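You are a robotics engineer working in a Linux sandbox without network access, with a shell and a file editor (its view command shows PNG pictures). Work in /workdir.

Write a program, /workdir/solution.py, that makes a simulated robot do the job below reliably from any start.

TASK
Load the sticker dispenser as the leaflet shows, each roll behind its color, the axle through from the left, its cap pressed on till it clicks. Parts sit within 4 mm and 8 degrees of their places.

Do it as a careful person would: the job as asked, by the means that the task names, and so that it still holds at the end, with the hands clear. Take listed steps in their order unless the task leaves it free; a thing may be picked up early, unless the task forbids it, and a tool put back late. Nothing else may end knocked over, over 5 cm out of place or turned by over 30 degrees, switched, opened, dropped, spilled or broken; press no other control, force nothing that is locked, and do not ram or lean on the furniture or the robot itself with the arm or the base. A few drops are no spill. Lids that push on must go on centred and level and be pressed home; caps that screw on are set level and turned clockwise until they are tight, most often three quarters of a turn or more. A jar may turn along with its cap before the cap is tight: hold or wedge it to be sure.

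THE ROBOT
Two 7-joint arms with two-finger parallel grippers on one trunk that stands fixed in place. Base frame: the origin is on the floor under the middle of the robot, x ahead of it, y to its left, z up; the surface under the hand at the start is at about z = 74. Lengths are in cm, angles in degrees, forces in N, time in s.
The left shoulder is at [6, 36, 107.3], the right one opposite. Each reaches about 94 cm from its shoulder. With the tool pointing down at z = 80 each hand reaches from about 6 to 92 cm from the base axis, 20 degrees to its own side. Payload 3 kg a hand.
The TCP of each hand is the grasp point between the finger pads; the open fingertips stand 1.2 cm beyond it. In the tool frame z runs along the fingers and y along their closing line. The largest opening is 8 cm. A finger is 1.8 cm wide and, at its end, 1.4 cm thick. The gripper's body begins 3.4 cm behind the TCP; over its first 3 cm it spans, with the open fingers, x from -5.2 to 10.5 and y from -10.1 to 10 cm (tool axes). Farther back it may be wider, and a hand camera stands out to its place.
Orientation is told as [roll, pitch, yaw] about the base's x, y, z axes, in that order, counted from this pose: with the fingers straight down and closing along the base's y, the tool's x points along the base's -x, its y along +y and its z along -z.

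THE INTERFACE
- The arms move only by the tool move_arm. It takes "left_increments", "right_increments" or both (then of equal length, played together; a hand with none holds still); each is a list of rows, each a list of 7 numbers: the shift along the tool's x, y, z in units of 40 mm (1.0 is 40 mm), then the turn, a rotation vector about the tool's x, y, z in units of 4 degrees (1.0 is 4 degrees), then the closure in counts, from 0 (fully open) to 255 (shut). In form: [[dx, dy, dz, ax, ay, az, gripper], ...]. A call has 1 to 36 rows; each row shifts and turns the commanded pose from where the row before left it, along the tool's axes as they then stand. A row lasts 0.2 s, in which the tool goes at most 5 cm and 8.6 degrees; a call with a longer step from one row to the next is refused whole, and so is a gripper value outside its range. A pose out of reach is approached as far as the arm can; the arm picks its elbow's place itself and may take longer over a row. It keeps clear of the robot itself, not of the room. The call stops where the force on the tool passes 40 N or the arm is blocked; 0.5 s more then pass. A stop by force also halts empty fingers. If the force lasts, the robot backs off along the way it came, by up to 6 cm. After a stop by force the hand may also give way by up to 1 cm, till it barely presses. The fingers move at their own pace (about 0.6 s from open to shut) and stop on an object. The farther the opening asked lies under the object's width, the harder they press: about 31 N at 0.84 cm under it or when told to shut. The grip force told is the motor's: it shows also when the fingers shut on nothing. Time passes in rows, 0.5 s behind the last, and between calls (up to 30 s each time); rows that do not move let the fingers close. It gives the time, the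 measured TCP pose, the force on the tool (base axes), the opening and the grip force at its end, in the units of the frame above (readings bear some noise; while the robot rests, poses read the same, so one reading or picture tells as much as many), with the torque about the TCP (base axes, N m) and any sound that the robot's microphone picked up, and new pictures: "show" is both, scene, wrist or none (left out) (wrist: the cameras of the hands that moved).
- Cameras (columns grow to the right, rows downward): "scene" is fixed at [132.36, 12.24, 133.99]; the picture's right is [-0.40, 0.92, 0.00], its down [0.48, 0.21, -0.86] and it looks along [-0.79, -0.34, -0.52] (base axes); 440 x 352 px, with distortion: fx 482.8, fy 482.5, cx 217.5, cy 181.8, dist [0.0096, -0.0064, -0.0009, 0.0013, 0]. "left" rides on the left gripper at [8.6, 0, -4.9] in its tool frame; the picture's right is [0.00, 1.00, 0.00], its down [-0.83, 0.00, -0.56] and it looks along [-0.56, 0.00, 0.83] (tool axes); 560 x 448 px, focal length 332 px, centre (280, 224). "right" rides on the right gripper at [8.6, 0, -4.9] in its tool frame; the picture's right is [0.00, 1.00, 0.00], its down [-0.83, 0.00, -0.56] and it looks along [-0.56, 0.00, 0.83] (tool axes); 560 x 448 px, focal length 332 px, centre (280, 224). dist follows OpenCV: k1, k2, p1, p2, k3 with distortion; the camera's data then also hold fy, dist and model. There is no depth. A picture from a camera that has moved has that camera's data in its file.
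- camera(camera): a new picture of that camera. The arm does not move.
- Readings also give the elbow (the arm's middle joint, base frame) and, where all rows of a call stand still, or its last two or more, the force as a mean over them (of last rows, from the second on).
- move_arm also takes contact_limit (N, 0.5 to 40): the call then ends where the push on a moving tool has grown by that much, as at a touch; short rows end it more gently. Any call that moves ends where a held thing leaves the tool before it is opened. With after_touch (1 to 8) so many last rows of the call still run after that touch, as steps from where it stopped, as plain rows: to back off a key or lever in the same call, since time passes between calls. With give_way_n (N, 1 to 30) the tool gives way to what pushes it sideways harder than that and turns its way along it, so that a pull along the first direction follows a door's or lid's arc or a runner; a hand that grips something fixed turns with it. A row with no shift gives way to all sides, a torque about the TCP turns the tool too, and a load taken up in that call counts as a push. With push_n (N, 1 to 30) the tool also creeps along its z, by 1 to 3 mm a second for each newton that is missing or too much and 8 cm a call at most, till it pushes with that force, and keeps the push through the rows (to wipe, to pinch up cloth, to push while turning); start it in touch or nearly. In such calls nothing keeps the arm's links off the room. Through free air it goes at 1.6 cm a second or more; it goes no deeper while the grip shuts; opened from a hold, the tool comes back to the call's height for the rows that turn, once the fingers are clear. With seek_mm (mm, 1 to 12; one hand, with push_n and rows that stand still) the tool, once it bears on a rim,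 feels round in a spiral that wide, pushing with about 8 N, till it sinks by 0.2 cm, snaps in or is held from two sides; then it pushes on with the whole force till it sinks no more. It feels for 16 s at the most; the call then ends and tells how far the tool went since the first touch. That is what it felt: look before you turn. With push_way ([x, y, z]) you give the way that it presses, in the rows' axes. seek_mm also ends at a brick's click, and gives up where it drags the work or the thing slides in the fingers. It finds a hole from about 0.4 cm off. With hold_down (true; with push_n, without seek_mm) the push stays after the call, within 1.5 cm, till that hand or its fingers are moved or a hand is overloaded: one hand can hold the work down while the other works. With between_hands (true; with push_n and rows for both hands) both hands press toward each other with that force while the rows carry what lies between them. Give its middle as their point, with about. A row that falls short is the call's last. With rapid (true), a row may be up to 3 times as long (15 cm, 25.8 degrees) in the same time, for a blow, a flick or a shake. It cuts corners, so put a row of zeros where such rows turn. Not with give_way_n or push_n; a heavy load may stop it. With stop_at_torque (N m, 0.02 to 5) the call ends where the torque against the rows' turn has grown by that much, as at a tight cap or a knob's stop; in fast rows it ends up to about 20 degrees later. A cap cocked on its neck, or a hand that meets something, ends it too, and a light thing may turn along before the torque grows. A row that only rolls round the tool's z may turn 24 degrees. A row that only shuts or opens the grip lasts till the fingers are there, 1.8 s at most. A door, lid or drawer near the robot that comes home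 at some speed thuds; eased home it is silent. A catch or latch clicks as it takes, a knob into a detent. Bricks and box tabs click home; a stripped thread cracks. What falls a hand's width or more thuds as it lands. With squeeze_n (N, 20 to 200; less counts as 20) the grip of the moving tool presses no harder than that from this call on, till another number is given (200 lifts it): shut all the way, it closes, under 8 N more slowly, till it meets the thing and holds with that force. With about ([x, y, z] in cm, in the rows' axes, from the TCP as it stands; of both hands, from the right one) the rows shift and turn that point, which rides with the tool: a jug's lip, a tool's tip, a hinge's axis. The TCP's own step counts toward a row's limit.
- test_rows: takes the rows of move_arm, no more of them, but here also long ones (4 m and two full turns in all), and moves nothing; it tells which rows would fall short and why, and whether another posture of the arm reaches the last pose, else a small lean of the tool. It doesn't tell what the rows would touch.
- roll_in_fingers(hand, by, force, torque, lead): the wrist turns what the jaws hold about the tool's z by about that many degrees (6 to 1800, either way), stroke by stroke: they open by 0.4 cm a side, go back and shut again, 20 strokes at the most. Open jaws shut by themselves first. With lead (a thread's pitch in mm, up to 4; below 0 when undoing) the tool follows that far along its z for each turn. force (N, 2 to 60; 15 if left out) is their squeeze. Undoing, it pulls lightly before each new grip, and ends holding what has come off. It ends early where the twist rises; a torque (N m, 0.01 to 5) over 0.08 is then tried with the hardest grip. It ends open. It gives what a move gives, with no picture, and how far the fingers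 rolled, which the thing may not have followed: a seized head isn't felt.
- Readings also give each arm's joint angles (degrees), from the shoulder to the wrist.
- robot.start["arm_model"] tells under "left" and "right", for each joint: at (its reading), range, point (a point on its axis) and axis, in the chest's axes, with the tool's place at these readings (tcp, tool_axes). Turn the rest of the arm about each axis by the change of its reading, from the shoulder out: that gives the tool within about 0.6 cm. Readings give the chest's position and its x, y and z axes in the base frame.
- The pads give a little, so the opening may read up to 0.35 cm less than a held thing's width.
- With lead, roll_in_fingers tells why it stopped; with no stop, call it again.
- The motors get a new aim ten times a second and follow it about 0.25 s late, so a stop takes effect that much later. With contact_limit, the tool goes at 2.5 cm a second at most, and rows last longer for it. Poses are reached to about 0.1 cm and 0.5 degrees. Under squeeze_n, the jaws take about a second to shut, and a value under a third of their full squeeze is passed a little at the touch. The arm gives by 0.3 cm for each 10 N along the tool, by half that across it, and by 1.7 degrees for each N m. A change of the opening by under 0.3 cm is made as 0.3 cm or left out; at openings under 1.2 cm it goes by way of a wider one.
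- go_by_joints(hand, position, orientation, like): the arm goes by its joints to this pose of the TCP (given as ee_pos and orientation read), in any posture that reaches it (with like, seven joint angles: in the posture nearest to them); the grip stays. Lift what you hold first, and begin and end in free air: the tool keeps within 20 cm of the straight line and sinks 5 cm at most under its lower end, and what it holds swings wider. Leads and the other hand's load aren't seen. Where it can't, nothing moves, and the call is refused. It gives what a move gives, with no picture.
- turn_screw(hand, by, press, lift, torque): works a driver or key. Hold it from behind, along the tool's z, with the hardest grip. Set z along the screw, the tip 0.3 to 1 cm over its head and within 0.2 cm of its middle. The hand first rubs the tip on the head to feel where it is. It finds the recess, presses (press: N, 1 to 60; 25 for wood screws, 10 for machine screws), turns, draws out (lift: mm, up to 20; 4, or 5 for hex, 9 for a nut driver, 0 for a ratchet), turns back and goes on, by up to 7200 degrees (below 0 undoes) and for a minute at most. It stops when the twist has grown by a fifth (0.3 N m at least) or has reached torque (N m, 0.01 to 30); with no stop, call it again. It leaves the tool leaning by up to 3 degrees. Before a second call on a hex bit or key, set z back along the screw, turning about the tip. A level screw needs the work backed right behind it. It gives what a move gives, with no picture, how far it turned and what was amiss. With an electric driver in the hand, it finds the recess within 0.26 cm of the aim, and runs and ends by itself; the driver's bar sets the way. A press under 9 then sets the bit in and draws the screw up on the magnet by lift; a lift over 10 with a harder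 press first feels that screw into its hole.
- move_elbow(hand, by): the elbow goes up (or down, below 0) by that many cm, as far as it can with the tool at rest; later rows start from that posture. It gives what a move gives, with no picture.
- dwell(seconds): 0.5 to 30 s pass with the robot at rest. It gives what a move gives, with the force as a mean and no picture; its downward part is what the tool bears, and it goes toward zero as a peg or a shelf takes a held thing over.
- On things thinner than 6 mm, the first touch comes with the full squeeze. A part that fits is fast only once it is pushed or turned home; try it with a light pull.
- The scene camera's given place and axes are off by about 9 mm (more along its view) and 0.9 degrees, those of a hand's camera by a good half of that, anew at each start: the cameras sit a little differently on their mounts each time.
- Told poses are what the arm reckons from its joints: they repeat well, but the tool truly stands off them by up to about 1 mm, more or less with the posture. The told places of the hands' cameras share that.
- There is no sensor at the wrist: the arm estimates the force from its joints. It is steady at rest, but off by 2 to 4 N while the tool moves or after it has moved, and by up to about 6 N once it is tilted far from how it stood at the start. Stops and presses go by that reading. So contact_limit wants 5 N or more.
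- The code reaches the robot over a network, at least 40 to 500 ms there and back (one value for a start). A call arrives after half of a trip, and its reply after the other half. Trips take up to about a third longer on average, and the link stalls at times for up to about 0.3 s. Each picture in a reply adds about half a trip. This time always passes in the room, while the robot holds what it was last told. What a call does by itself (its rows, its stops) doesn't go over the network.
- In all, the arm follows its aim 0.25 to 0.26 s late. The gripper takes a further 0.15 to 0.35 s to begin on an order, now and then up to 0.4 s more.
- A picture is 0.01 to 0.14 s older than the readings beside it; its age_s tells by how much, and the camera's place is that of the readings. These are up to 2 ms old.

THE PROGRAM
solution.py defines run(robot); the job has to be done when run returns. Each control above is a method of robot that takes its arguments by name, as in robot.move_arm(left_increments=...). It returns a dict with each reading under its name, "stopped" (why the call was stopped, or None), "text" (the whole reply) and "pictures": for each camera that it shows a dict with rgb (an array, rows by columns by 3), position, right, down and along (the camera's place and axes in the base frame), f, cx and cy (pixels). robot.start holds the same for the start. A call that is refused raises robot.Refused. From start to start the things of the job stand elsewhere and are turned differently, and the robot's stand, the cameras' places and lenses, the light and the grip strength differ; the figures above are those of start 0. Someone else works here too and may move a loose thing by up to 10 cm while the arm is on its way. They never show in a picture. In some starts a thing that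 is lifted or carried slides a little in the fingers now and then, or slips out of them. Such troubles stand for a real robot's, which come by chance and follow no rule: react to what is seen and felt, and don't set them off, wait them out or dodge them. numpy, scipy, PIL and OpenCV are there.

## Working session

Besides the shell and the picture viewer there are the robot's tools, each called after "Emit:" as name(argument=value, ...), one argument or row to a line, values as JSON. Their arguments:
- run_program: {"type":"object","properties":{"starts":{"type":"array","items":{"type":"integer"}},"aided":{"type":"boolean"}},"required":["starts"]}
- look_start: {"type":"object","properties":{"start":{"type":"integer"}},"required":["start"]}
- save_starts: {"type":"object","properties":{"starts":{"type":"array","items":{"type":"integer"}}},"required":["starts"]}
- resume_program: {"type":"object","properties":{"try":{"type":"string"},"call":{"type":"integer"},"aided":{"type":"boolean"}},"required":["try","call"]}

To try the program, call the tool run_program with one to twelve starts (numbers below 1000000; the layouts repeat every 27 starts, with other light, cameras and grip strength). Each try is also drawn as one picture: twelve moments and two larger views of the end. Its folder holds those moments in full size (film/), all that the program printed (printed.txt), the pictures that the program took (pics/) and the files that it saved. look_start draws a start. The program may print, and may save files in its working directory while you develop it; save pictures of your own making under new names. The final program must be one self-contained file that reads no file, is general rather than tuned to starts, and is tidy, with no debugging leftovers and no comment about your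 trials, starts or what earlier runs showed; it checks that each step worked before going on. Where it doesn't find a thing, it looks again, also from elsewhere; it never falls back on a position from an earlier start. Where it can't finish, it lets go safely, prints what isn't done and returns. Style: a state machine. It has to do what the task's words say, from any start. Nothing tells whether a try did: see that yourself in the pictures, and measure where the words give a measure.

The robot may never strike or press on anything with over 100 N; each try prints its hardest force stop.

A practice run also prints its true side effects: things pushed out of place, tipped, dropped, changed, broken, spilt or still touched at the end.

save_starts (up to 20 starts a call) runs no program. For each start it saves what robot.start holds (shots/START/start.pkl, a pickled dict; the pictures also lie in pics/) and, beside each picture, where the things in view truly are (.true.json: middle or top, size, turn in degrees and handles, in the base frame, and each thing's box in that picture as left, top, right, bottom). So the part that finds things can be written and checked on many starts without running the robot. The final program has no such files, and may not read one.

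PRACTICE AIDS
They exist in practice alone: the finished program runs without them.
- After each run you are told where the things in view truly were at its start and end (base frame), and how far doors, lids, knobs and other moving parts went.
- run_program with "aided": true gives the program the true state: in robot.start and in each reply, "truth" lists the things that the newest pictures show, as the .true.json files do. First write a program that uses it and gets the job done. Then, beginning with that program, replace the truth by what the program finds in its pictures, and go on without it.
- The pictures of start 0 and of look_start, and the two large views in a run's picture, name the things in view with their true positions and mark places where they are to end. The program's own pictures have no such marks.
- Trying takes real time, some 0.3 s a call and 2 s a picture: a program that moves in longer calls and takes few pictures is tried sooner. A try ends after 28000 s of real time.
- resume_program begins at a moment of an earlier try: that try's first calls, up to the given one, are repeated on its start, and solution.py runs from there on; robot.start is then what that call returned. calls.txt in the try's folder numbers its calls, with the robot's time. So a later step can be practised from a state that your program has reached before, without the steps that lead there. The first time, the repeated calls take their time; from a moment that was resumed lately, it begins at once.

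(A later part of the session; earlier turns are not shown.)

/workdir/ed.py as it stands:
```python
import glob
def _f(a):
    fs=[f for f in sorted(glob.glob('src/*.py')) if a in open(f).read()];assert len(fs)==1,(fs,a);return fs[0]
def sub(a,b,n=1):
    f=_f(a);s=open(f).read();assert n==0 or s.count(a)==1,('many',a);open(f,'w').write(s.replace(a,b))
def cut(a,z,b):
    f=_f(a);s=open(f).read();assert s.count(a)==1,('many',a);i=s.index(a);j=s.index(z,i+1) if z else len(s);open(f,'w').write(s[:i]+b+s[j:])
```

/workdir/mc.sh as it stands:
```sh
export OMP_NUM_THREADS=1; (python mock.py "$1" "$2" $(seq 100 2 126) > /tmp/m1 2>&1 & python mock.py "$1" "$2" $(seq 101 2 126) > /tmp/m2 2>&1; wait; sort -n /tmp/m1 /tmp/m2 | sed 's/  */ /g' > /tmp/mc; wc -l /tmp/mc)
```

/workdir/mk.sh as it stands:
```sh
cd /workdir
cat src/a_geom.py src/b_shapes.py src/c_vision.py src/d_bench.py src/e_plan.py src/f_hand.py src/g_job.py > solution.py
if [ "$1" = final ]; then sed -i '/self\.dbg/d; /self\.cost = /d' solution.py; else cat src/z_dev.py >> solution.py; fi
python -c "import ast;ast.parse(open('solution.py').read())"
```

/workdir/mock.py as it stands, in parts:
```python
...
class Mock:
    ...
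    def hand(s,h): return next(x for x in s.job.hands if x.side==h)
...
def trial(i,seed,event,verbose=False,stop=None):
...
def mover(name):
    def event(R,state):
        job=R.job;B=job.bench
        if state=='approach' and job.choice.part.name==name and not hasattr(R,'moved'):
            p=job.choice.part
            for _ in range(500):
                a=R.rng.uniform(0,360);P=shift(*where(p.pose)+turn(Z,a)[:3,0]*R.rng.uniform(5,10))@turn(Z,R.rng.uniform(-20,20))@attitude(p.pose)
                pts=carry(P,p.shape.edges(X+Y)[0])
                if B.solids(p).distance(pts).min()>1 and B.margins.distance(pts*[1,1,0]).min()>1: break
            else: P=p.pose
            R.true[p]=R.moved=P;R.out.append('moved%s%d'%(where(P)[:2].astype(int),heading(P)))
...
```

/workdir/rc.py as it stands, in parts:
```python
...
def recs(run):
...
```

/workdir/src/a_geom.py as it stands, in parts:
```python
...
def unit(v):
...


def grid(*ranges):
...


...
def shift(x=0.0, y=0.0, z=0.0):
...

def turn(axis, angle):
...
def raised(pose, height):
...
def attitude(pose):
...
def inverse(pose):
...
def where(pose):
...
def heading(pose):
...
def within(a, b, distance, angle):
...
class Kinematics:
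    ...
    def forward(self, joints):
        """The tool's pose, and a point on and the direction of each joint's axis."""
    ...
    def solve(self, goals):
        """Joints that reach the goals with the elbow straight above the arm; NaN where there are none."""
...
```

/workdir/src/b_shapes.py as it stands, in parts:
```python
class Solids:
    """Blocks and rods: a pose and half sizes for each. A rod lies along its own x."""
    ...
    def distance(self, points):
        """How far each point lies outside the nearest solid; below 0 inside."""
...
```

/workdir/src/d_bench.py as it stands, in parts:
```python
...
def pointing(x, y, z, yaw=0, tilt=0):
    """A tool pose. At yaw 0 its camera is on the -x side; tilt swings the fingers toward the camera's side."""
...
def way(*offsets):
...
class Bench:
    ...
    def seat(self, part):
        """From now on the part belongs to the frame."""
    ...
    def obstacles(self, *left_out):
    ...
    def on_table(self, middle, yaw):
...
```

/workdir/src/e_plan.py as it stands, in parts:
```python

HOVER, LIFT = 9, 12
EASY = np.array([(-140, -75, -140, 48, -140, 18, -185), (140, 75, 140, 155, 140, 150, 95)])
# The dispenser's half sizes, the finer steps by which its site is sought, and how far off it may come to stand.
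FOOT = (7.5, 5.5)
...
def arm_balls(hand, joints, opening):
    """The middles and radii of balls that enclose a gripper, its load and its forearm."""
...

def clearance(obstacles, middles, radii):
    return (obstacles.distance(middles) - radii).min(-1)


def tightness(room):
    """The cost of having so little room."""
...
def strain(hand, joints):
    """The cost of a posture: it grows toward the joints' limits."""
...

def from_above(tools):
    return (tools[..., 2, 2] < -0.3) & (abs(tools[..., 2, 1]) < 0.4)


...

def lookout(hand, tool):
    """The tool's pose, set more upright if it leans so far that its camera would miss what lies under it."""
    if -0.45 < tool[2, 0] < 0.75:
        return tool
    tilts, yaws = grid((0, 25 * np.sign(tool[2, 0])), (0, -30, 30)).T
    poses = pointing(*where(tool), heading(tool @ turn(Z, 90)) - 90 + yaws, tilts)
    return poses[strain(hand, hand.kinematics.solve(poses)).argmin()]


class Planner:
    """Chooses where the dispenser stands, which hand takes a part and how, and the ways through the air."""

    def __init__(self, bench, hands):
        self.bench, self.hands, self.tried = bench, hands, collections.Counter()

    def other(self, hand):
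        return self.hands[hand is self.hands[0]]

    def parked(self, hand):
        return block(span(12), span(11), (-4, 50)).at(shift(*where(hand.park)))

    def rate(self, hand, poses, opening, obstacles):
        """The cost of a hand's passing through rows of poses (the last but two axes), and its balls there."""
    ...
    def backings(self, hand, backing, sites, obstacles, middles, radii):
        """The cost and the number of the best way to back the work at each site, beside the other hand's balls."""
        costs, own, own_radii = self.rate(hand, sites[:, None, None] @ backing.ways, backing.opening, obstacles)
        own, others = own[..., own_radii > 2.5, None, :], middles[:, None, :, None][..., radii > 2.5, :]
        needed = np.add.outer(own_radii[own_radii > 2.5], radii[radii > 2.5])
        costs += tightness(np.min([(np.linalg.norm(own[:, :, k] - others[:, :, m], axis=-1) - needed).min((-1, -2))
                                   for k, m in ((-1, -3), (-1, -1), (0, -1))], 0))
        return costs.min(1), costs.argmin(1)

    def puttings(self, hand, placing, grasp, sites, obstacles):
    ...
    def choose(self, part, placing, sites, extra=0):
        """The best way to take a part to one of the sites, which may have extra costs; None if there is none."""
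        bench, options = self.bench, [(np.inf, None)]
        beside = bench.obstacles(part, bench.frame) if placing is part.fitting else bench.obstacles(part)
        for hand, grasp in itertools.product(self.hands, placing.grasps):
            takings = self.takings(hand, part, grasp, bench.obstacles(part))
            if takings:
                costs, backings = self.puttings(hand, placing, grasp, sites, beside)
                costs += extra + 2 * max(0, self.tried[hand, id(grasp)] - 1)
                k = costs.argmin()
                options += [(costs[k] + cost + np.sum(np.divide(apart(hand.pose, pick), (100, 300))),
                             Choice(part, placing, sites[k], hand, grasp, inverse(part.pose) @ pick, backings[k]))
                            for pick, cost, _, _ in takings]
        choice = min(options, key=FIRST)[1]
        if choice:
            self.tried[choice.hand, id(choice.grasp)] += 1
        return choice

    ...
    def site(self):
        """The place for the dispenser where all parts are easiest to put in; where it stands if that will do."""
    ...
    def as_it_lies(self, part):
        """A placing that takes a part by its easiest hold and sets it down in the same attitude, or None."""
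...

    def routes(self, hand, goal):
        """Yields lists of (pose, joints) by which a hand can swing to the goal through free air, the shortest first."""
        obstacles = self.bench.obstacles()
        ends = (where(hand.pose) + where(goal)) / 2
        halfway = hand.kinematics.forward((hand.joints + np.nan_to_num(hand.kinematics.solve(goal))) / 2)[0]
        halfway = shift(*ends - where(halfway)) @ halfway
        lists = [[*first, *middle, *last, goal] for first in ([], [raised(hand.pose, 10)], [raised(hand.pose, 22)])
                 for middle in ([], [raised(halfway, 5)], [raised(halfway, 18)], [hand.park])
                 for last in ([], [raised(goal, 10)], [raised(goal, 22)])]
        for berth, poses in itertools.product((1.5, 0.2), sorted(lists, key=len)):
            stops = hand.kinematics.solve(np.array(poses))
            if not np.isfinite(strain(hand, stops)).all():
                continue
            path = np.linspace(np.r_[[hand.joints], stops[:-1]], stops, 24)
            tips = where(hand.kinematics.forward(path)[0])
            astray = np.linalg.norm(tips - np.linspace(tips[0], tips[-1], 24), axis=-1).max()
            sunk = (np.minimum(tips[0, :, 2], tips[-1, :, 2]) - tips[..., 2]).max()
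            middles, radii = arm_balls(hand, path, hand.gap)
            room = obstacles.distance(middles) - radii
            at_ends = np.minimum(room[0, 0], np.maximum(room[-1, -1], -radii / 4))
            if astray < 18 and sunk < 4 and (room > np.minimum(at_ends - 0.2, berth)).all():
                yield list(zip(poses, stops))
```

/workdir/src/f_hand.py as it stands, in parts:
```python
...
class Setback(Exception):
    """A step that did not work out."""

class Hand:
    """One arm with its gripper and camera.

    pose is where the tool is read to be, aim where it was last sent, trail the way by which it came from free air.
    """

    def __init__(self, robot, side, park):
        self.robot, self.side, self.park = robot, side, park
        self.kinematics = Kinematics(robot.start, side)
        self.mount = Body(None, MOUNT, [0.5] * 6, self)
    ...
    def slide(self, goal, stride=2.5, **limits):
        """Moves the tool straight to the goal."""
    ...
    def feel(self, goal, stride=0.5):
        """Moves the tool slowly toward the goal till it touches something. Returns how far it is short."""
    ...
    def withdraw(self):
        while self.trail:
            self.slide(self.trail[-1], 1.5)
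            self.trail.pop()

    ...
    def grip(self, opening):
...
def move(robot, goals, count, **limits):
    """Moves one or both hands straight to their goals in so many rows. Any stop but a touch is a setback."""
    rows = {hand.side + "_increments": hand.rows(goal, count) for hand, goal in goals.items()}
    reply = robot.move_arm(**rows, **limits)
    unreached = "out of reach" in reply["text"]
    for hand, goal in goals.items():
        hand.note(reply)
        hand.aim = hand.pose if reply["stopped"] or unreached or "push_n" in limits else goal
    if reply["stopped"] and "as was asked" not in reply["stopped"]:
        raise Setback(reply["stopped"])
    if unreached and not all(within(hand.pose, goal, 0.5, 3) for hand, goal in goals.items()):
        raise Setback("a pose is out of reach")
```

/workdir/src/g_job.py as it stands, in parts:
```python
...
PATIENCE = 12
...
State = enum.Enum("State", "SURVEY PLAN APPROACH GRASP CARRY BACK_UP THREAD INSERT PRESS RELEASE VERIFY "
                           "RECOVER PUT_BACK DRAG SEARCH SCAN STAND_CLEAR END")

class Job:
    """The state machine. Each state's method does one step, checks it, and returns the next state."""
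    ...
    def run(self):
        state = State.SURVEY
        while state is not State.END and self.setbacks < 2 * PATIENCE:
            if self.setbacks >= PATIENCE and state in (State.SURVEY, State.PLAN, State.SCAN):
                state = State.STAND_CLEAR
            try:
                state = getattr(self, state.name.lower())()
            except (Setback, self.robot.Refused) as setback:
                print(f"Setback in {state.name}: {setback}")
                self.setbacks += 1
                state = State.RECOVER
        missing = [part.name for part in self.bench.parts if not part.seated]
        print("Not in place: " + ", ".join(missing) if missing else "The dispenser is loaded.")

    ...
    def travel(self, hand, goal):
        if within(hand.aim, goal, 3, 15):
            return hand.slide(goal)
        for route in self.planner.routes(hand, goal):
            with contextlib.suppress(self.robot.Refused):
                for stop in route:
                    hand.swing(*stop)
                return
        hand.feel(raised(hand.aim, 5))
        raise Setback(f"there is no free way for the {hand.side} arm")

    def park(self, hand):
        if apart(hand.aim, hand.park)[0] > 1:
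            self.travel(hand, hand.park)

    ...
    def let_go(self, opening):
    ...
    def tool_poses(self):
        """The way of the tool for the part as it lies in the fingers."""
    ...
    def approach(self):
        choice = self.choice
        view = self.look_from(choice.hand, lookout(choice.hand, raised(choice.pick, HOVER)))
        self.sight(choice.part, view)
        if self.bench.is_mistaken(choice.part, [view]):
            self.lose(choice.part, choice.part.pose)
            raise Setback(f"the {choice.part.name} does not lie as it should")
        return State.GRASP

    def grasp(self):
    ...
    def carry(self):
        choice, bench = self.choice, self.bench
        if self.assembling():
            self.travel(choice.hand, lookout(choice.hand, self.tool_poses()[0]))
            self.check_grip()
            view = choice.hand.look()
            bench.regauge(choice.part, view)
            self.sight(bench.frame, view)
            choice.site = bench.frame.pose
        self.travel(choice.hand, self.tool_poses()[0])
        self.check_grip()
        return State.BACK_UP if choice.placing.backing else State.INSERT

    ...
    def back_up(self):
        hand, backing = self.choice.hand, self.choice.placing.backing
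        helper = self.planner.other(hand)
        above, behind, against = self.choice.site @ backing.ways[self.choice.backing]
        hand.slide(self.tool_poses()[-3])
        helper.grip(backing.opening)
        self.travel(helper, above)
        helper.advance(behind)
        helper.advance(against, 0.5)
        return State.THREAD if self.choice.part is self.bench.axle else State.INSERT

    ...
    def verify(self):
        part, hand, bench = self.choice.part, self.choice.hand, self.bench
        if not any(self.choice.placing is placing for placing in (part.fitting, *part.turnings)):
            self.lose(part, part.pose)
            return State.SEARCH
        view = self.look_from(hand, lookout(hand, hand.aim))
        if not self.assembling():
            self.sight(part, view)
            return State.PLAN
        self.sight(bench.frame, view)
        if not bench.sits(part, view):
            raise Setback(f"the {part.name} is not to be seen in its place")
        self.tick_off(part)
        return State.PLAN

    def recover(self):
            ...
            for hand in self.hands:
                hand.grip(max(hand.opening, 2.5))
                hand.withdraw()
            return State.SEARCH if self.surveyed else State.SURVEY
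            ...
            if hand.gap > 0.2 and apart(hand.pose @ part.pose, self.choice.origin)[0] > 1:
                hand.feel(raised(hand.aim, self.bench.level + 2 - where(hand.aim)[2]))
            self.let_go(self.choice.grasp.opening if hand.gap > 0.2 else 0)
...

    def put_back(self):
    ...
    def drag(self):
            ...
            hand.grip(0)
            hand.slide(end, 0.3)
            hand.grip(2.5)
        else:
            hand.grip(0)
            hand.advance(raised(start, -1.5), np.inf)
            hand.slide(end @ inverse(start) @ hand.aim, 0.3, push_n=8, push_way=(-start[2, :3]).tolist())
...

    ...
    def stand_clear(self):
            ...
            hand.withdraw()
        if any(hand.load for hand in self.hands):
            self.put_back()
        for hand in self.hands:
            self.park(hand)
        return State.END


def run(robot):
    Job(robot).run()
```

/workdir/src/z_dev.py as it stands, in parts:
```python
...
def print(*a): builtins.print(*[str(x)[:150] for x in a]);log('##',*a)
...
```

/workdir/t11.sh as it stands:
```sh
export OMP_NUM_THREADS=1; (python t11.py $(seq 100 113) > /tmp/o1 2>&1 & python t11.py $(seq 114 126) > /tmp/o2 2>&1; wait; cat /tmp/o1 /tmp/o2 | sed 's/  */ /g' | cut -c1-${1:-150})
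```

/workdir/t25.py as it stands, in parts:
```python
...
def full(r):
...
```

```bash
cd /workdir && cat > q.py <<'E'
from ed import *
sub('''                hand.grip(max(hand.opening, 2.5))
''','')
sub('''            hand.slide(end, 0.3)
            hand.grip(2.5)
''','''            try:
                hand.slide(end, 0.3)
            finally:
                hand.grip(2.5)
''')
E
python q.py; ps aux | grep mock.py | head -3 | cut -c1-150; tail -n 2 /tmp/m1 /tmp/m2 | cut -c1-120; grep -hE "FAIL|!|DRAG|Tframe" /tmp/m1 /tmp/m2 | cut -c1-160
```

```text
agent    10038  0.0  0.0   4320  2644 ?        S    04:19   0:00 grep mock.py
==> /tmp/m1 <==
124 1 ok 80s arm17.8sea frame r0[ 58 -19]|moved[ 68 -21]-79|frame r3[ 58 -19]|Not in place: green roll, yellow roll, red
124 2 ok 57s arm17.8sea frame r0[ 58 -19]|moved[ 68 -19]-71|frame r0[ 58 -19]|Not in place: green roll, yellow roll, red

==> /tmp/m2 <==
121 2 ok 94s arm16.5sta frame r0[ 54 -18]|moved[ 53 -19]-7|Not in place: green roll, yellow roll, red r
121 3 ok 60s arm16.7sta frame r0[ 54 -18]|moved[ 53 -14]13|frame l3[ 54 -18]|Not in place: green roll, yellow roll, red 
107 1 ok 348s arm24.1car frame l1[60  3]|moved[82  0]-14|DRAGx20|frame l1[60  3]|Not in place: green roll, yellow roll, red r
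```

```bash
cd /workdir && kill -- -$(cat /tmp/bash_jobs.1000/74692e3bb72a/pid); sleep 1; N=12 timeout 575 sh mc.sh "guide bar" "[1,2]"; cat /tmp/m1 /tmp/m2 | wc -l;  cat /tmp/m1 /tmp/m2 | sed -E 's/  */ /g; s/frame.*moved/moved/' | grep -E "FAIL|!|DRAG|Tguide|:" | cut -c1-260
```

```text
54 /tmp/mc
54
108 2 FAIL 11s arm-4.6rel moved[ 92 -27]155|Tguide r0[ 78 -30]|!APPROACH: there is no free way for the righ|Tguide r0[ 78 -30]|!APPROACH: there is no free way for the righ|Tguide r0[ 78 -30]|!APPROACH: there is no free way for the righ|Tguide r0[ 78 -30]|!APPR
```

```bash
cd /workdir && cat > t45.py <<'E'
from mock import *
P=builtins.print
_t=Job.travel
def travel(j,h,g):
    if not within(h.aim,g,3,15) and not list(j.planner.routes(h,g)):
        q=h.kinematics.solve(g);P(j.robot.state,g,q,h.joints,where(h.pose),strain(h,q));ob=j.bench.obstacles()
        for z in (0,10,22): m,r=arm_balls(h,np.nan_to_num(h.kinematics.solve(raised(g,z))),h.gap);d=ob.distance(m)-r;P(z,d.min(),d.argmin()-len(r),h.kinematics.solve(raised(g,z)),h.kinematics.solve(raised(h.pose,z)))
        m,r=arm_balls(h,np.linspace(h.joints,q,10),h.gap);d=ob.distance(m)-r;P(d.min(1),d.argmin(1)-len(r),where(h.kinematics.forward(np.linspace(h.joints,q,6))[0]));raise SystemExit
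    return _t(j,h,g)
Job.travel=travel
def put(R,st):
    if st=='approach' and R.job.choice.part.name=='guide bar' and not hasattr(R,'moved'): R.moved=R.true[R.job.bench.bar]=raised(R.job.bench.on_table((90,-.25),-4),.7)
R=trial(int(sys.argv[1]),int(sys.argv[3]),put if sys.argv[2]=='put' else mover(sys.argv[2]));P(R.out)
E
python t45.py 108 "guide bar" 2; python t45.py 117 put 0
```

```text
approach [[  0.8  -0.4   0.4  90.5]
 [ -0.4  -0.9  -0.2 -26.3]
 [  0.4   0.   -0.9  84.2]
 [  0.    0.    0.    1. ]] [   8.1   66.1    0.    53.9  -20.7   40.4 -133.7] [13.9 56.2  0.  47.3 -5.  75.8 82.6] [ 83.2 -18.5  96.6] 0.0
0 -3.279950033157314 -10 [   8.1   66.1    0.    53.9  -20.7   40.4 -133.7] [13.9 56.2  0.  47.3 -5.  75.8 82.6]
10 -3.0164288863613042 -10 [   8.5   56.8    0.    56.2  -18.4   47.1 -136.7] [nan nan nan nan nan nan nan]
22 2.91514109383874 -45 [   9.    53.4    0.    45.1  -15.5   61.3 -141.3] [nan nan nan nan nan nan nan]
[ 3.2  4.3  5.3  4.5  2.1 -0.9 -2.1 -2.4 -1.2 -3.3] [-30 -30 -12 -12 -38 -38 -38 -29 -29 -10] [[ 83.2 -18.5  96.6]
 [ 85.3 -20.4  94. ]
 [ 87.  -22.2  91.4]
 [ 88.5 -23.8  89. ]
 [ 89.7 -25.2  86.6]
 [ 90.5 -26.3  84.2]]
['frame r3[45 -3]', 'Tcap r0[ 60 -27]', '!APPROACH: the guide bar is not where it sho', 'Tguide l0[ 66 -27]', 'The dispenser is loaded.']
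```

```bash
cd /workdir && cat > t46.py <<'E'
from t25 import *
B,t,V,hs,PL=full(recs('034_start414')[40]);h=hs[0]
h.joints=np.array([25,66,-1,59,-67,23,-94.]);h.pose=h.aim=h.kinematics.forward(h.joints)[0]
pl=PL.as_it_lies(t);c=PL.choose(t,pl,B.on_table((72,-27),-30)[None]);print(c.hand.side,where(c.pick),where(h.pose))
h.load=t;t.hand=h;t.pose=inverse(c.grasp.pose);h.gap=1.35
g=(c.site@pl.way@pl.seat@c.grasp.pose)[0];q=h.kinematics.solve(g);ob=B.obstacles();print(g,q,len(list(PL.routes(h,g))))
m,r=arm_balls(h,np.linspace(h.joints,q,10),h.gap);d=ob.distance(m)-r;print(d.min(1),d.argmin(1)-len(r))
E
python t46.py
```

```text
right [85.02  0.11 75.6 ] [85.11 -0.18 84.45]
[[  0.53  -0.56   0.63  67.86]
 [ -0.36  -0.83  -0.43 -24.2 ]
 [  0.77   0.    -0.64  82.61]
 [  0.     0.     0.     1.  ]] [ 15.41  32.34   0.   116.58 -99.17  36.18 -41.7 ] 18
[-0.66  0.41  1.81  3.52  4.57  4.33  4.33  5.21  6.16  6.36] [-30 -30 -30 -30 -13 -36 -13 -13 -40 -18]
```

```bash
cd /workdir && cat > q.py <<'E'
from ed import *
cut("def lookout(hand, tool):","class Planner:","")
sub('''    def routes(self, hand, goal):
''','''    def lookout(self, hand, tool):
        """The tool's pose, set more upright if it leans so far that its camera would miss what lies under it."""
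        if -0.45 < tool[2, 0] < 0.75:
            return tool
        rises, tilts, yaws = grid((0, 5), (0, 25 * np.sign(tool[2, 0])), (0, -30, 30, 180)).T
        poses = raised(pointing(*where(tool), heading(tool @ turn(Z, 90)) - 90 + yaws, tilts), rises)
        costs = self.rate(hand, poses[:, None], 8, self.bench.obstacles())[0] + abs(yaws) / 90 + rises / 5
        return poses[costs.argmin()] if np.isfinite(costs.min()) else tool

    def routes(self, hand, goal):
''')
sub("lookout(choice.hand, raised","self.planner.lookout(choice.hand, raised")
sub("lookout(choice.hand, self.tool_poses","self.planner.lookout(choice.hand, self.tool_poses")
sub("lookout(hand, hand.aim)","self.planner.lookout(hand, hand.aim)")
cut("        obstacles = self.bench.obstacles()\n        ends = (where","        for berth, poses in",'''        obstacles, forward = self.bench.obstacles(), hand.kinematics.forward
        postures = np.array([hand.joints, np.nan_to_num(hand.kinematics.solve(goal))])
        halfway = shift(*(where(hand.pose) + where(goal)) / 2) @ attitude(forward(postures.mean(0))[0])
        firsts, lasts = ([[], [raised(pose, 10)], [raised(pose, 22)], [forward(joints - 16 * np.eye(7)[1])[0]]]
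                         for pose, joints in zip((hand.pose, goal), postures))
        lists = [[*first, *middle, *last, goal] for first in firsts for last in lasts
                 for middle in ([], [raised(halfway, 5)], [raised(halfway, 18)], [hand.park])]
''')
sub("tips = where(hand.kinematics.forward(path)[0])","tips = where(forward(path)[0])")
sub('''class Hand:
''','''class OutOfReach(Setback):
    """A move that the arm could not follow to its end."""


class Hand:
''')
sub('raise Setback("a pose is out of reach")','raise OutOfReach("a pose is out of reach")')
sub('''            self.slide(self.trail[-1], 1.5)
''','''            with contextlib.suppress(OutOfReach):
                self.slide(self.trail[-1], 1.5)
''')
sub('''        hand.feel(raised(hand.aim, 5))
        raise''','''        hand.feel(shift(*5 * unit(where(hand.park) + 20 * Z - where(hand.aim)) * (where(hand.aim)[2] < 120)) @ hand.aim)
        raise''')
sub('''        hand.feel(shift(*5 * unit(where(hand.park) + 20 * Z - where(hand.aim)) * (where(hand.aim)[2] < 120)) @ hand.aim)
''','''        hand.feel(shift(*np.clip(where(hand.park) - where(hand.aim), -1.5, (1.5, 1.5, 5))) @ hand.aim)
''')
sub('''        if any(hand.load for hand in self.hands):
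            self.put_back()
        for hand in self.hands:
            self.park(hand)
        return State.END
''','''            self.park(hand)
        return State.END

    def give_up(self):
        """The last resort: what is still held is set down under the hand."""
        for hand in self.hands:
            if hand.load:
                with contextlib.suppress(Setback):
                    hand.feel(self.over_table(hand, 1.3))
                self.let_go(self.choice.grasp.opening)
                hand.trail = [self.over_table(hand, 16)]
            hand.withdraw()
        return State.END
''')
sub('''    def park(self, hand):
''','''    def over_table(self, hand, height):
        return raised(hand.aim, self.bench.level + height - where(hand.aim)[2])

    def park(self, hand):
''')
sub("hand.feel(raised(hand.aim, self.bench.level + 2 - where(hand.aim)[2]))","hand.feel(self.over_table(hand, 2))")
sub('SCAN STAND_CLEAR END','SCAN STAND_CLEAR GIVE_UP END')
sub('''self.setbacks < 2 * PATIENCE:
            if self.setbacks >= PATIENCE and''','''self.setbacks < PATIENCE + 12:
            if self.setbacks >= PATIENCE + 9:
                state = State.GIVE_UP
            elif self.setbacks >= PATIENCE and''')
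sub("        return costs.min(1), costs.argmin(1)\n","""        costs += [self.staleness(id(backing), k) for k in range(len(backing.ways))]
        return costs.min(1), costs.argmin(1)
""")
sub("2 * max(0, self.tried[hand, id(grasp)] - 1)","self.staleness(hand, id(grasp))")
sub('''    def parked(self, hand):
''','''    def staleness(self, *means):
        """The cost of trying yet again what has been tried more than once."""
        return 2 * max(0, self.tried[means] - 1)

    def parked(self, hand):
''')
sub('''        hand.slide(self.tool_poses()[-3])
''','''        self.planner.tried[id(backing), self.choice.backing] += 1
        hand.slide(self.tool_poses()[-3])
''')
E
python q.py; sh mk.sh; N=12 timeout 575 sh mc.sh "guide bar" "[2,3]"; cat /tmp/m1 /tmp/m2 | wc -l;  cat /tmp/m1 /tmp/m2 | sed -E 's/  */ /g; s/frame.*moved/moved/' | grep -E "FAIL|!|DRAG|Tguide|:" | cut -c1-260; awk '{print $5}' /tmp/mc | sort -t m -k2 -n | uniq | head -8 | tr '\n' ' '
```

```text
54 /tmp/mc
54
108 2 ok 5s arm-4.6rel grasp:r-4.1 grasp:r-4.1 carry:r-4.1 moved[ 92 -27]155|Tguide r0[ 78 -30]
108 3 ok 4s arm-4.7rel grasp:r-7.2 grasp:r-7.2 carry:r-7.2 moved[ 95 -33]162|Tguide r0[ 78 -30]
117 3 FAIL 15s arm-5.7rel moved[91 -2]150|!DRAG: there is no way to take the guide barx6
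arm-7.3rel arm-6.2rel arm-5.7rel arm-4.7rel arm-4.6rel arm-4.1rel arm-4.0rel arm-3.0rel 
```

```bash
cd /workdir && cat > q.py <<'E'
from ed import *
sub("        obstacles, forward = self.bench.obstacles(), hand.kinematics.forward\n","""        things, forward = self.bench.obstacles(), hand.kinematics.forward
        everything = things + arm_solids(self.other(hand))
""")
sub("        for berth, poses in itertools.product((1.5, 0.2), sorted(lists, key=len)):\n","""        demands = (1.5, everything), (0.2, everything), (0.2, things)
        for (berth, obstacles), poses in itertools.product(demands, sorted(lists, key=len)):
""")
sub('''def clearance(obstacles''','''def arm_solids(hand):
    """Stubby rods that roughly fill an arm as it stands."""
    middles, radii = arm_balls(hand, hand.joints, hand.gap)
    return Solids(shift(*middles.T), np.outer(radii, (0.7, 0.85, 0.85)), radii > 0)[radii > 2.5]


def clearance(obstacles''')
E
python q.py; sh mk.sh; N=12 timeout 575 sh mc.sh "cap" "[1,2]"; cat /tmp/m1 /tmp/m2 | wc -l;  cat /tmp/m1 /tmp/m2 | sed -E 's/  */ /g; s/frame.*moved/moved/' | grep -E "FAIL|!|DRAG|Tcap.*Tcap|:" | cut -c1-260; awk '{print $1,$5}' /tmp/mc | sort -t m -k2 -n | uniq | head -8 | tr '\n' ' '
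```

```text
54 /tmp/mc
54
117 2 ok 7s arm-5.7rel moved[ 40 -11]-53|Tcap l0[ 60 -27]|Tcap r0[ 60 -27]
114 arm-8.3bac 112 arm-8.2bac 108 arm-7.3rel 108 arm-7.2rel 106 arm-7.0bac 120 arm-6.3rel 117 arm-5.9rel 117 arm-5.7rel 
```

```bash
cd /workdir && cat > t45.py <<'E'
from mock import *
P=builtins.print
_c=Mock.check
def check(s,h,path):
    H=s.hand(h);O=s.job.planner.other(H);m,r=arm_balls(H,path,s.gap[h]);mo,ro=arm_balls(O,s.j[O.side],s.gap[O.side])
    D=(np.linalg.norm(m[:,r>4,None]-mo[ro>4],axis=-1)-r[r>4,None]-ro[ro>4])
    if D.min()<-2: P(s.state,h,D.min((1,2)).round().astype(int),np.array(np.unravel_index(D.argmin(),D.shape)),path[0].round().astype(int),path[-1].round().astype(int),s.j[O.side].round().astype(int))
    _c(s,h,path)
Mock.check=check
for i in sys.argv[1:]: P(i);R=trial(int(i),0,mover('x'))
E
python t45.py 114 112 108 106 | sed 's/  */ /g'
```

```text
114
release left [ 5 3 -2 -3 2 8 13 17 22 27 33 38] [3 1 9] [ 58 10 0 141 -92 28 -47] [ 9 -32 0 116 0 96 9] [ 28 32 1 118 13 43 -152]
112
release left [ 5 3 -2 -3 1 8 13 17 22 28 33 39] [3 1 9] [ 59 10 0 141 -91 29 -48] [ 9 -32 0 116 0 96 9] [ 28 31 1 120 13 42 -152]
108
back_up left [34 28 23 18 13 9 4 -2 -3 0 4 7] [8 1 9] [ 9 -32 0 116 0 96 9] [ 57 8 0 144 -90 31 -45] [ 31 29 0 110 11 54 -152]
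release left [ 4 2 -3 -4 0 6 11 16 21 26 32 37] [3 1 9] [ 57 8 0 144 -90 31 -45] [ 9 -32 0 116 0 96 9] [ 31 35 1 113 12 45 -152]
106
back_up left [32 27 22 17 13 9 3 -2 -3 0 5 7] [8 1 9] [ 9 -32 0 116 0 96 9] [ 53 5 0 148 -96 28 -44] [ 33 33 0 102 11 57 31]
release left [ 4 2 -3 -4 0 6 11 15 20 25 31 35] [3 1 9] [ 53 5 0 148 -96 28 -44] [ 9 -32 0 116 0 96 9] [ 34 38 1 106 12 48 30]
```

```bash
cd /workdir && grep -h "PLANNED axle" runs/025*/log.txt runs/03[34]*/log.txt | sed -E 's/PLANNED axle (.)[a-z]* +([0-9]).*-> \[ *([-0-9]+)\S* +([-0-9]+).*\] ([-0-9]+) .*/\1\2 \3,\4,\5/' | sort -u | tr '\n' ';'; grep -c REFUSED runs/025*/log.txt runs/03[34]*/log.txt | grep -v ":0"; cat > q.py <<'E'
from ed import *
cut("        own, others = own[...,","        costs += [self.staleness",'''        homeward = 13 * unit(where(hand.park) - own[:, :, :1, :1])
        own = np.concatenate([own[:, :, :1] + homeward, own], 2)[..., own_radii > 2.5, None, :]
        others = middles[:, None, :, None][..., radii > 2.5, :]
        needed = np.add.outer(own_radii[own_radii > 2.5], radii[radii > 2.5])
        costs += tightness(np.min([(np.linalg.norm(own[:, :, k] - others[:, :, m], axis=-1) - needed).min((-1, -2))
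                                   for k, m in itertools.product((0, 1, -1), (-3, -1))], 0))
''')
E
python q.py; rm /tmp/site_*; sh t11.sh 170 | awk '{$4="";$5="";print}' | sed -E 's/[lr][0-9]:0\.[0-3] //g'
```

```text
PLANNED axle left turn[] 0 [57.82  6.63 75.49] -> [60.  6. 74.] 0 1s;PLANNED axle left turn[] 0 [58.03  5.6  75.49] -> [60.  6. 74.] 0 1s;PLANNED axle left turn[] 0 [58.06  5.74 75.35] -> [60.  6. 74.] 0 1s;PLANNED axle left turn[] 0 [58.12  5.68 75.49] -> [60.  6. 74.] 0 1s;PLANNED axle left turn[] 0 [58.15  5.62 75.31] -> [60.  6. 74.] 0 1s;PLANNED axle left turn[] 0 [58.29  4.5  75.49] -> [60.  6. 74.] 0 1s;PLANNED axle left turn[] 0 [63.99 -2.72 76.86] -> [60.  6. 74.] 180 1s;PLANNED axle right turn[] 0 [58.01  6.05 75.35] -> [60.  6. 74.] 0 1s;PLANNED axle right turn[] 0 [58.05  5.52 75.35] -> [60.  6. 74.] 0 1s;PLANNED axle right turn[] 0 [58.09  5.6  75.49] -> [60.  6. 74.] 0 1s;PLANNED axle right turn[] 0 [58.09  5.73 75.49] -> [60.  6. 74.] 0 1s;PLANNED axle right turn[] 0 [58.22  5.21 75.49] -> [60.  6. 74.] 0 1s;l0 54,-20,-15;l0 54,-21,-15;l0 54,-22,-15;l0 56,-18,-15;l0 58,-17,-15;l0 58,-18,-15;l1 53,-17,-15;l1 57,-19,-15;l1 58,-12,-15;l1 58,-19,-15;l1 58,-20,-14;l1 59,-18,-14;l1 59,4,-90;l1 60,-16,-15;l3 37,-6,-90;l3 41,-6,-90;l3 41,5,-90;l3 45,-6,-59;l3 46,-8,-60;l3 68,-16,-45;r0 45,-12,90;r0 57,-17,165;r1 37,-6,105;r1 41,1,90;r1 43,-0,90;r1 45,-6,90;r1 47,-0,90;r1 51,-24,165;r1 52,-23,165;r1 54,-22,165;r1 55,-21,165;r3 39,-6,-180;runs/025_start149/log.txt:1
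runs/025_start153/log.txt:11
runs/034_start414/log.txt:1
runs/034_start415/log.txt:1
runs/034_start416/log.txt:1
runs/034_start421/log.txt:1
runs/034_start433/log.txt:1
100 23+2s 6.9   -19] -7 -> [43 -2] -90 r9:2.0 l1:0.6 Tl[ 54 -18] r1:0.8 l0:0.2
101 26+3s 6.2   -28] 31 -> [ 42 -10] -90 l0:1.0 l3:1.3 Tr[ 57 -30] r0:0.6 l0:0.1
102 25+3s 4.8   -20] 75 -> [ 56 -20] -25 l0:0.9 Tl[51 0] r0:0.8 r0:0.2
103 18+2s 11.3   -24] 93 -> [37 -8] -80 r5:1.2 l3:3.1 Tr[ 63 -24] r0:1.1 l0:0.1
104 24+2s 6.8   -20] -153 -> [ 57 -19] -30 l0:1.3 Tl[39 -3] r1:1.4 l0:0.2
105 23+3s 4.1   -27] 87 -> [ 52 -24] -15 r0:0.6 l0:0.8 Tr[36 -9] r0:0.5 r0:0.2
106 23+2s 3.2   -20] -162 -> [46 -1] -5 r1:0.4 Tr[ 63 -21] r0:0.6 l0:0.3
107 14+2s 5.4   -16 -> [60 3] -90 l1:1.0 l1:0.6 Tr[ 69 -12] r0:0.6 r3:0.2
108 21+2s 6.3   -26] 179 -> [44 -5] -5 r1:0.9 Tr[ 57 -24] r0:0.7 r1:1.6
109 24+2s 4.5   -15] -8 -> [ 60 -17] -15 l1:1.1 Tl[45 0] r0:0.8 l0:0.2
110 22+3s 3.6   -23] -7 -> [ 53 -20] -20 l0:0.7 Tl[42 -3] r0:0.6 r3:0.2
111 22+2s 5.0   -25] -168 -> [ 55 -20] 165 r1:1.0 Tl[39 -6] l1:0.7 r0:0.2
112 18+2s 6.6   -35] -20 -> [44 -9] -10 r1:0.9 Tr[ 60 -33] r0:0.5 r1:1.5
113 20+2s 7.8   -21] -113 -> [44 0] 5 r5:0.8 r1:1.7 Tr[ 66 -21] l0:0.7 l0:0.3
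114 25+2s 6.0   -24] 26 -> [44 -8] -10 l0:0.4 r1:1.0 Tr[ 63 -24] r0:0.5 l0:0.2
115 25+3s 4.4   -23] 175 -> [ 55 -21] 160 r1:0.9 Tl[39 -6] l1:0.5 r0:0.2
116 25+3s 2.7   -16] -92 -> [ 58 -19] -15 l1:0.6 Tl[36 -3] r0:0.5 l3:0.1
117 23+2s 6.3   -26] -92 -> [46 -3] -5 r1:0.6 Tr[ 60 -27] r0:0.6 r2:1.6
118 23+3s 3.3   -10] 101 -> [ 59 -13] -10 l1:0.8 Tl[36 3] r0:0.6 r0:0.2
119 12+2s 13.8   -18] 4 -> [ 67 -16] -50 r1:0.8 r3:1.4 l3:4.6 Tl[60 6] r1:0.7 r0:0.1
120 19+2s 7.5   -20] -13 -> [45 -2] -5 r9:1.0 r5:0.8 r1:0.9 Tr[ 63 -21] r0:0.7 r0:0.8
121 26+2s 2.2   -15] -2 -> [ 54 -18] -10 l1:0.4 Tl[42 0] r0:0.5 l3:0.2
122 24+3s 3.9   -22] 15 -> [ 55 -21] -25 l0:0.8 Tl[45 0] r0:0.6 l0:0.2
123 23+2s 3.3   -23] -110 -> [ 53 -23] -20 l0:0.6 Tr[36 -3] r0:0.7 l0:0.2
124 26+2s 3.3   -17] -65 -> [ 58 -20] -15 l1:0.9 Tl[42 0] r1:0.5 l3:0.3
125 14+2s 8.7   43 -> [46 -6] -65 l3:2.0 Tr[75 -6] r0:0.7 l0:0.2
126 17+2s 10.4   -12] -143 -> [42 4] 95 r9:1.0 l5:0.8 l3:1.4 r3:1.7 Tl[ 69 -12] l0:0.9 l3:0.2
```

```bash
cd /workdir && cat > q.py <<'E'
from ed import *
sub('''        homeward = 13 * unit(where(hand.park) - own[:, :, :1, :1])
        own = np.concatenate([own[:, :, :1] + homeward, own], 2)[..., own_radii > 2.5, None, :]
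''','''        own = np.concatenate([own[:, :, :1] + homeward(hand, own[:, :, :1, :1]), own], 2)[..., own_radii > 2.5, None, :]
''')
sub('''def from_above(tools):''','''def homeward(hand, point):
    """A good step from a point toward where a hand is parked."""
    return 14 * unit((where(hand.park) - point) * (1, 1, 0.5))


def from_above(tools):''')
cut("        firsts, lasts = (","        lists = [","""        firsts, lasts = ([[], [raised(pose, 10)], [raised(pose, 22)], [shift(*homeward(hand, where(pose))) @ pose],
                          [forward(joints - (0, 16, 0, 0, 0, 0, 0))[0]]]
                         for pose, joints in zip((hand.pose, goal), postures))
""")
E
python q.py; sh mk.sh; N=12 timeout 575 sh mc.sh "cap" "[1]"; cat /tmp/m1 /tmp/m2 | wc -l;  cat /tmp/m1 /tmp/m2 | sed -E 's/  */ /g; s/frame.*moved/moved/' | grep -E "FAIL|!|DRAG|Tcap.*Tcap|:" | cut -c1-260; awk '{print $1,$5}' /tmp/mc | sort -t m -k2 -n | uniq | head -8 | tr '\n' ' '
```

```text
27 /tmp/mc
27
108 arm-7.3rel 106 arm-7.0bac 120 arm-6.3rel 117 arm-5.9rel 113 arm-4.8rel 112 arm-3.0rel 114 arm-2.8rel 118 arm-1.3rel 
```

```bash
cd /workdir && python t45.py 108 106 120 113 | sed 's/  */ /g'
```

```text
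108
back_up left [34 28 23 18 13 9 4 -2 -3 0 4 7] [8 1 9] [ 9 -32 0 116 0 96 9] [ 57 8 0 144 -90 31 -45] [ 31 29 0 110 11 54 -152]
release left [ 4 2 -3 -4 0 6 11 16 21 26 32 37] [3 1 9] [ 57 8 0 144 -90 31 -45] [ 9 -32 0 116 0 96 9] [ 31 35 1 113 12 45 -152]
106
back_up left [32 27 22 17 13 9 3 -2 -3 0 5 7] [8 1 9] [ 9 -32 0 116 0 96 9] [ 53 5 0 148 -96 28 -44] [ 33 33 0 102 11 57 -149]
release left [ 4 2 -3 -4 0 6 11 15 20 25 31 35] [3 1 9] [ 53 5 0 148 -96 28 -44] [ 9 -32 0 116 0 96 9] [ 34 38 1 106 12 48 -150]
120
back_up left [32 27 21 16 11 7 2 -3 -5 -1 3 7] [8 1 9] [ 9 -32 0 116 0 96 9] [ 59 7 0 147 -85 34 -44] [ 34 30 0 107 10 56 27]
release left [ 3 1 -4 -6 -1 5 10 14 19 25 30 35] [3 1 9] [ 59 7 0 147 -85 34 -44] [ 9 -32 0 116 0 96 9] [ 35 36 1 111 11 47 26]
113
back_up left [31 26 20 15 10 6 1 -5 -7 -2 2 6] [8 1 9] [ 9 -32 0 116 0 96 9] [ 58 6 0 147 -82 35 -44] [ 36 34 0 100 9 59 25]
release left [ 2 -1 -5 -7 -2 5 9 13 18 24 30 34] [3 1 9] [ 58 6 0 147 -82 35 -44] [ 9 -32 0 116 0 96 9] [ 37 39 1 104 10 50 25]
```

```bash
cd /workdir && cat > q.py <<'E'
from ed import *
cut("def homeward(","def from_above(","")
cut("        firsts, lasts = (","        lists = [","""        firsts, lasts = ([[], [raised(pose, 10)], [raised(pose, 22)], [forward(joints - SHOULDER_UP)[0]]]
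                         for pose, joints in zip((hand.pose, goal), postures))
""")
sub("HOVER, LIFT = 9, 12\n","HOVER, LIFT = 9, 12\nSHOULDER_UP = (0, 16, 0, 0, 0, 0, 0)\n")
cut("        costs, own, own_radii = self.rate(hand, sites[:, None, None]","        costs += [self.staleness",'''        poses, solve = sites[:, None, None] @ backing.ways, hand.kinematics.solve
        costs, own, own_radii = self.rate(hand, poses, backing.opening, obstacles)
        able = np.nonzero(np.isfinite(costs))
        coming = np.linspace(solve(poses[able][:, 0]), solve(hand.park), 8)[:3]
        needed = np.add.outer(own_radii[own_radii > 2.5], radii[radii > 2.5])
        pairs = itertools.product([*arm_balls(hand, coming, backing.opening)[0], own[able][:, -1]],
                                  [middles[able[0], k][:, None, radii > 2.5] for k in (-3, -1)])
        costs[able] += tightness(np.min([np.linalg.norm(mine[:, own_radii > 2.5, None] - others, axis=-1) - needed
                                         for mine, others in pairs], (0, 2, 3)))
''')
E
python q.py; sh mk.sh; rm -f /tmp/site_*; sh t11.sh 170 | sed -E 's/\[[^]]*\] [-0-9]+ ->//; s/[lr][0-9]:0\.[0-3] //g'
```

```text
100 24+3s 6.9  [43 -2] -90 r9:2.0 l1:0.6 Tl[ 54 -18] r1:0.8 l0:0.2
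101 29+3s 6.2  [ 42 -10] -90 l0:1.0 l3:1.3 Tr[ 57 -30] r0:0.6 l0:0.1
102 25+3s 6.2  [ 57 -19] -35 l0:1.4 Tl[51 0] r1:1.0 r0:0.2
103 20+3s 12.6  [37 -9] -85 r5:1.2 l0:0.4 l0:0.4 l3:2.6 Tr[ 63 -24] r1:1.7 l0:0.1
104 27+3s 7.6  [ 57 -19] -30 l0:1.3 Tl[39 -3] r1:1.9 l0:0.2
105 26+3s 7.2  [ 52 -26] -30 r0:4.2 l0:0.9 Tr[36 -6] r1:0.9 r0:0.2
106 28+3s 4.9  [48 0] 85 r0:0.4 r1:0.7 Tr[ 63 -21] l0:0.6 l3:0.3
107 17+3s 5.4  [60 3] -90 l1:1.0 l1:0.6 Tr[ 69 -12] r0:0.6 r3:0.2
108 26+3s 8.6  [46 -5] 90 l1:0.6 r0:1.4 Tl[ 57 -24] l2:0.7 r1:1.6
109 26+3s 6.5  [ 61 -15] -35 l3:1.4 Tl[45 0] r1:1.0 l0:0.2
110 24+3s 8.1  [38 -2] -95 l1:2.0 Tr[ 54 -21] r1:1.2 l0:0.2
111 22+3s 7.5  [ 56 -24] -45 r0:2.3 l3:1.3 Tl[39 -6] r1:0.5 r0:0.2
112 20+2s 8.9  [ 46 -12] 105 r0:0.4 l1:0.7 r3:1.3 Tr[ 60 -12] l2:0.8 r1:1.5
113 21+3s 9.4  [43 0] 100 r9:1.0 r1:0.8 l1:0.9 r0:0.9 Tr[ 63 -18] l2:1.3 l3:0.2
114 26+3s 6.3  [43 -7] -85 r6:0.8 l3:1.6 Tr[ 63 -24] r0:0.5 l0:0.2
115 28+3s 6.3  [ 54 -22] -30 l0:1.0 Tl[39 -6] r1:1.5 r0:0.2
116 24+3s 6.3  [ 57 -17] -35 l0:1.5 Tl[36 -3] r1:0.9 l3:0.1
117 23+3s 10.0  [38 -6] -95 r3:0.4 l3:1.9 Tr[ 60 -27] r0:1.2 r5:1.6
118 24+3s 12.9  [ 59 -12] -25 l0:2.3 Tl[36 3] r1:3.4 r0:0.2
119 14+3s 13.8  [ 67 -16] -50 r1:0.8 r3:1.4 l3:4.6 Tl[60 6] r1:0.7 r0:0.1
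120 25+3s 8.5  [45 -2] -90 r9:1.0 r5:0.8 l3:1.4 Tr[ 63 -21] r1:0.7 l1:1.3
121 31+3s 6.1  [ 55 -16] -35 l3:1.3 Tl[39 3] r1:1.1 l0:0.2
122 27+3s 5.6  [ 55 -21] -25 l0:0.8 Tl[45 0] r1:1.4 l0:0.2
123 25+3s 5.6  [ 53 -23] -25 l0:0.7 Tl[36 -3] r1:1.6 r0:0.2
124 27+3s 5.5  [ 58 -18] -40 l3:1.2 Tl[42 0] r1:0.7 l3:0.3
125 16+3s 9.3  [46 -7] -65 l3:2.1 Tr[75 -6] r2:1.0 l0:0.2
126 19+3s 10.4  [42 4] 95 r9:1.0 l5:0.8 l3:1.4 r3:1.7 Tl[ 69 -12] l0:0.9 l3:0.2
```

```bash
cd /workdir && cat > q.py <<'E'
from ed import *
cut("        poses, solve = sites[:, None, None]","        costs += [self.staleness",'''        poses, solve = sites[:, None, None] @ backing.ways, hand.kinematics.solve
        costs, own, own_radii = self.rate(hand, poses, backing.opening, obstacles)
        able = np.nonzero(np.isfinite(costs))
        own, others = own[able], middles[able[0]][:, -3::2, None, radii > 2.5]

        def room(balls):
            gaps = np.linalg.norm(balls[:, None, own_radii > 2.5, None] - others, axis=-1) - radii[radii > 2.5]
            return (gaps.min(-1) - own_radii[own_radii > 2.5]).min((1, 2))

        coming = arm_balls(hand, 0.75 * solve(poses[able][:, 0]) + 0.25 * solve(hand.park), backing.opening)[0]
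        costs[able] += tightness(np.minimum(room(own[:, 0]), room(own[:, -1]))) + np.clip(-1 - room(coming), 0, 4)
''')
E
python q.py; sh mk.sh; rm -f /tmp/site_*; sh t11.sh 170 | sed -E 's/\[[^]]*\] [-0-9]+ ->//; s/[lr][0-9]:0\.[0-3] //g'
```

```text
100 28+3s 6.9  [43 -2] -90 r9:2.0 l1:0.6 Tl[ 54 -18] r1:0.8 l0:0.2
101 30+3s 6.2  [ 42 -10] -90 l0:1.0 l3:1.3 Tr[ 57 -30] r0:0.6 l0:0.1
102 28+3s 4.8  [ 56 -20] -25 l0:0.9 Tl[51 0] r0:0.8 r0:0.2
103 20+3s 11.3  [37 -8] -80 r5:1.2 l3:3.1 Tr[ 63 -24] r0:1.1 l0:0.1
104 26+3s 6.8  [ 57 -19] -30 l0:1.3 Tl[39 -3] r1:1.4 l0:0.2
105 25+3s 6.2  [ 52 -26] -15 r3:0.7 l0:0.8 Tr[36 -9] r0:1.3 r0:0.2
106 27+3s 4.9  [48 0] 85 r0:0.4 r1:0.7 Tr[ 63 -21] l0:0.6 l3:0.3
107 16+3s 5.4  [60 3] -90 l1:1.0 l1:0.6 Tr[ 69 -12] r0:0.6 r3:0.2
108 26+3s 8.6  [46 -5] 90 l1:0.6 r0:1.4 Tl[ 57 -24] l2:0.7 r1:1.6
109 30+3s 4.5  [ 60 -17] -15 l1:1.1 Tl[45 0] r0:0.8 l0:0.2
110 25+3s 3.8  [ 53 -20] -20 l0:0.7 Tl[42 -3] r0:0.6 r3:0.2
111 25+3s 7.5  [ 56 -24] -45 r0:2.3 l3:1.3 Tl[39 -6] r1:0.5 r0:0.2
112 20+2s 8.9  [ 46 -12] 105 r0:0.4 l1:0.7 r3:1.3 Tr[ 60 -12] l2:0.8 r1:1.5
113 22+3s 9.4  [43 0] 100 r9:1.0 r1:0.8 l1:0.9 r0:0.9 Tr[ 63 -18] l2:1.3 l3:0.2
114 31+3s 6.3  [43 -7] -85 r6:0.8 l3:1.6 Tr[ 63 -24] r0:0.5 l0:0.2
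115 28+4s 3.9  [ 54 -23] -20 l0:0.7 Tl[39 -6] r0:0.7 r0:0.2
116 28+3s 2.8  [ 58 -19] -15 l1:0.6 Tl[36 -3] r0:0.5 l3:0.1
117 24+3s 10.0  [38 -6] -95 r3:0.4 l3:1.9 Tr[ 60 -27] r0:1.2 r5:1.6
118 25+3s 4.7  [ 59 -13] -15 l1:1.2 Tl[36 3] r0:0.7 r0:0.2
119 13+3s 13.8  [ 67 -16] -50 r1:0.8 r3:1.4 l3:4.6 Tl[60 6] r1:0.7 r0:0.1
120 23+3s 8.5  [45 -2] -90 r9:1.0 r5:0.8 l3:1.4 Tr[ 63 -21] r1:0.7 l1:1.3
121 31+3s 3.0  [ 58 -18] -15 l1:0.6 Tl[42 0] r0:0.4 l0:0.2
122 27+3s 3.9  [ 55 -21] -25 l0:0.8 Tl[45 0] r0:0.6 l0:0.2
123 28+3s 3.3  [ 53 -23] -20 l0:0.6 Tr[36 -3] r0:0.7 l0:0.2
124 29+3s 3.5  [ 58 -20] -15 l1:0.9 Tl[42 0] r0:0.5 l3:0.3
125 17+3s 8.7  [46 -6] -65 l3:2.0 Tr[75 -6] r0:0.7 l0:0.2
126 18+3s 10.4  [42 4] 95 r9:1.0 l5:0.8 l3:1.4 r3:1.7 Tl[ 69 -12] l0:0.9 l3:0.2
```

```bash
cd /workdir && N=12 timeout 575 sh mc.sh "cap" "[4]"; cat /tmp/m1 /tmp/m2 | wc -l;  cat /tmp/m1 /tmp/m2 | sed -E 's/  */ /g; s/frame.*moved/moved/' | grep -E "FAIL|!|DRAG|Tcap.*Tcap|:" | cut -c1-260; awk '{print $1,$5}' /tmp/mc | sort -t m -k2 -n | uniq | head -8 | tr '\n' ' '; awk 'length>120' src/[a-g]*.py; sh mk.sh
```

```text
27 /tmp/mc
27
125 4 ok 22s arm5.5pre moved[51 1]-176|Tcap l0[75 -6]|Tcap l0[78 -6]
109 arm-0.2rel 116 arm-0.2rel 118 arm-0.2rel 121 arm-0.2rel 124 arm-0.2rel 105 arm0.2rel 115 arm0.3thr 102 arm0.4rel 
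```

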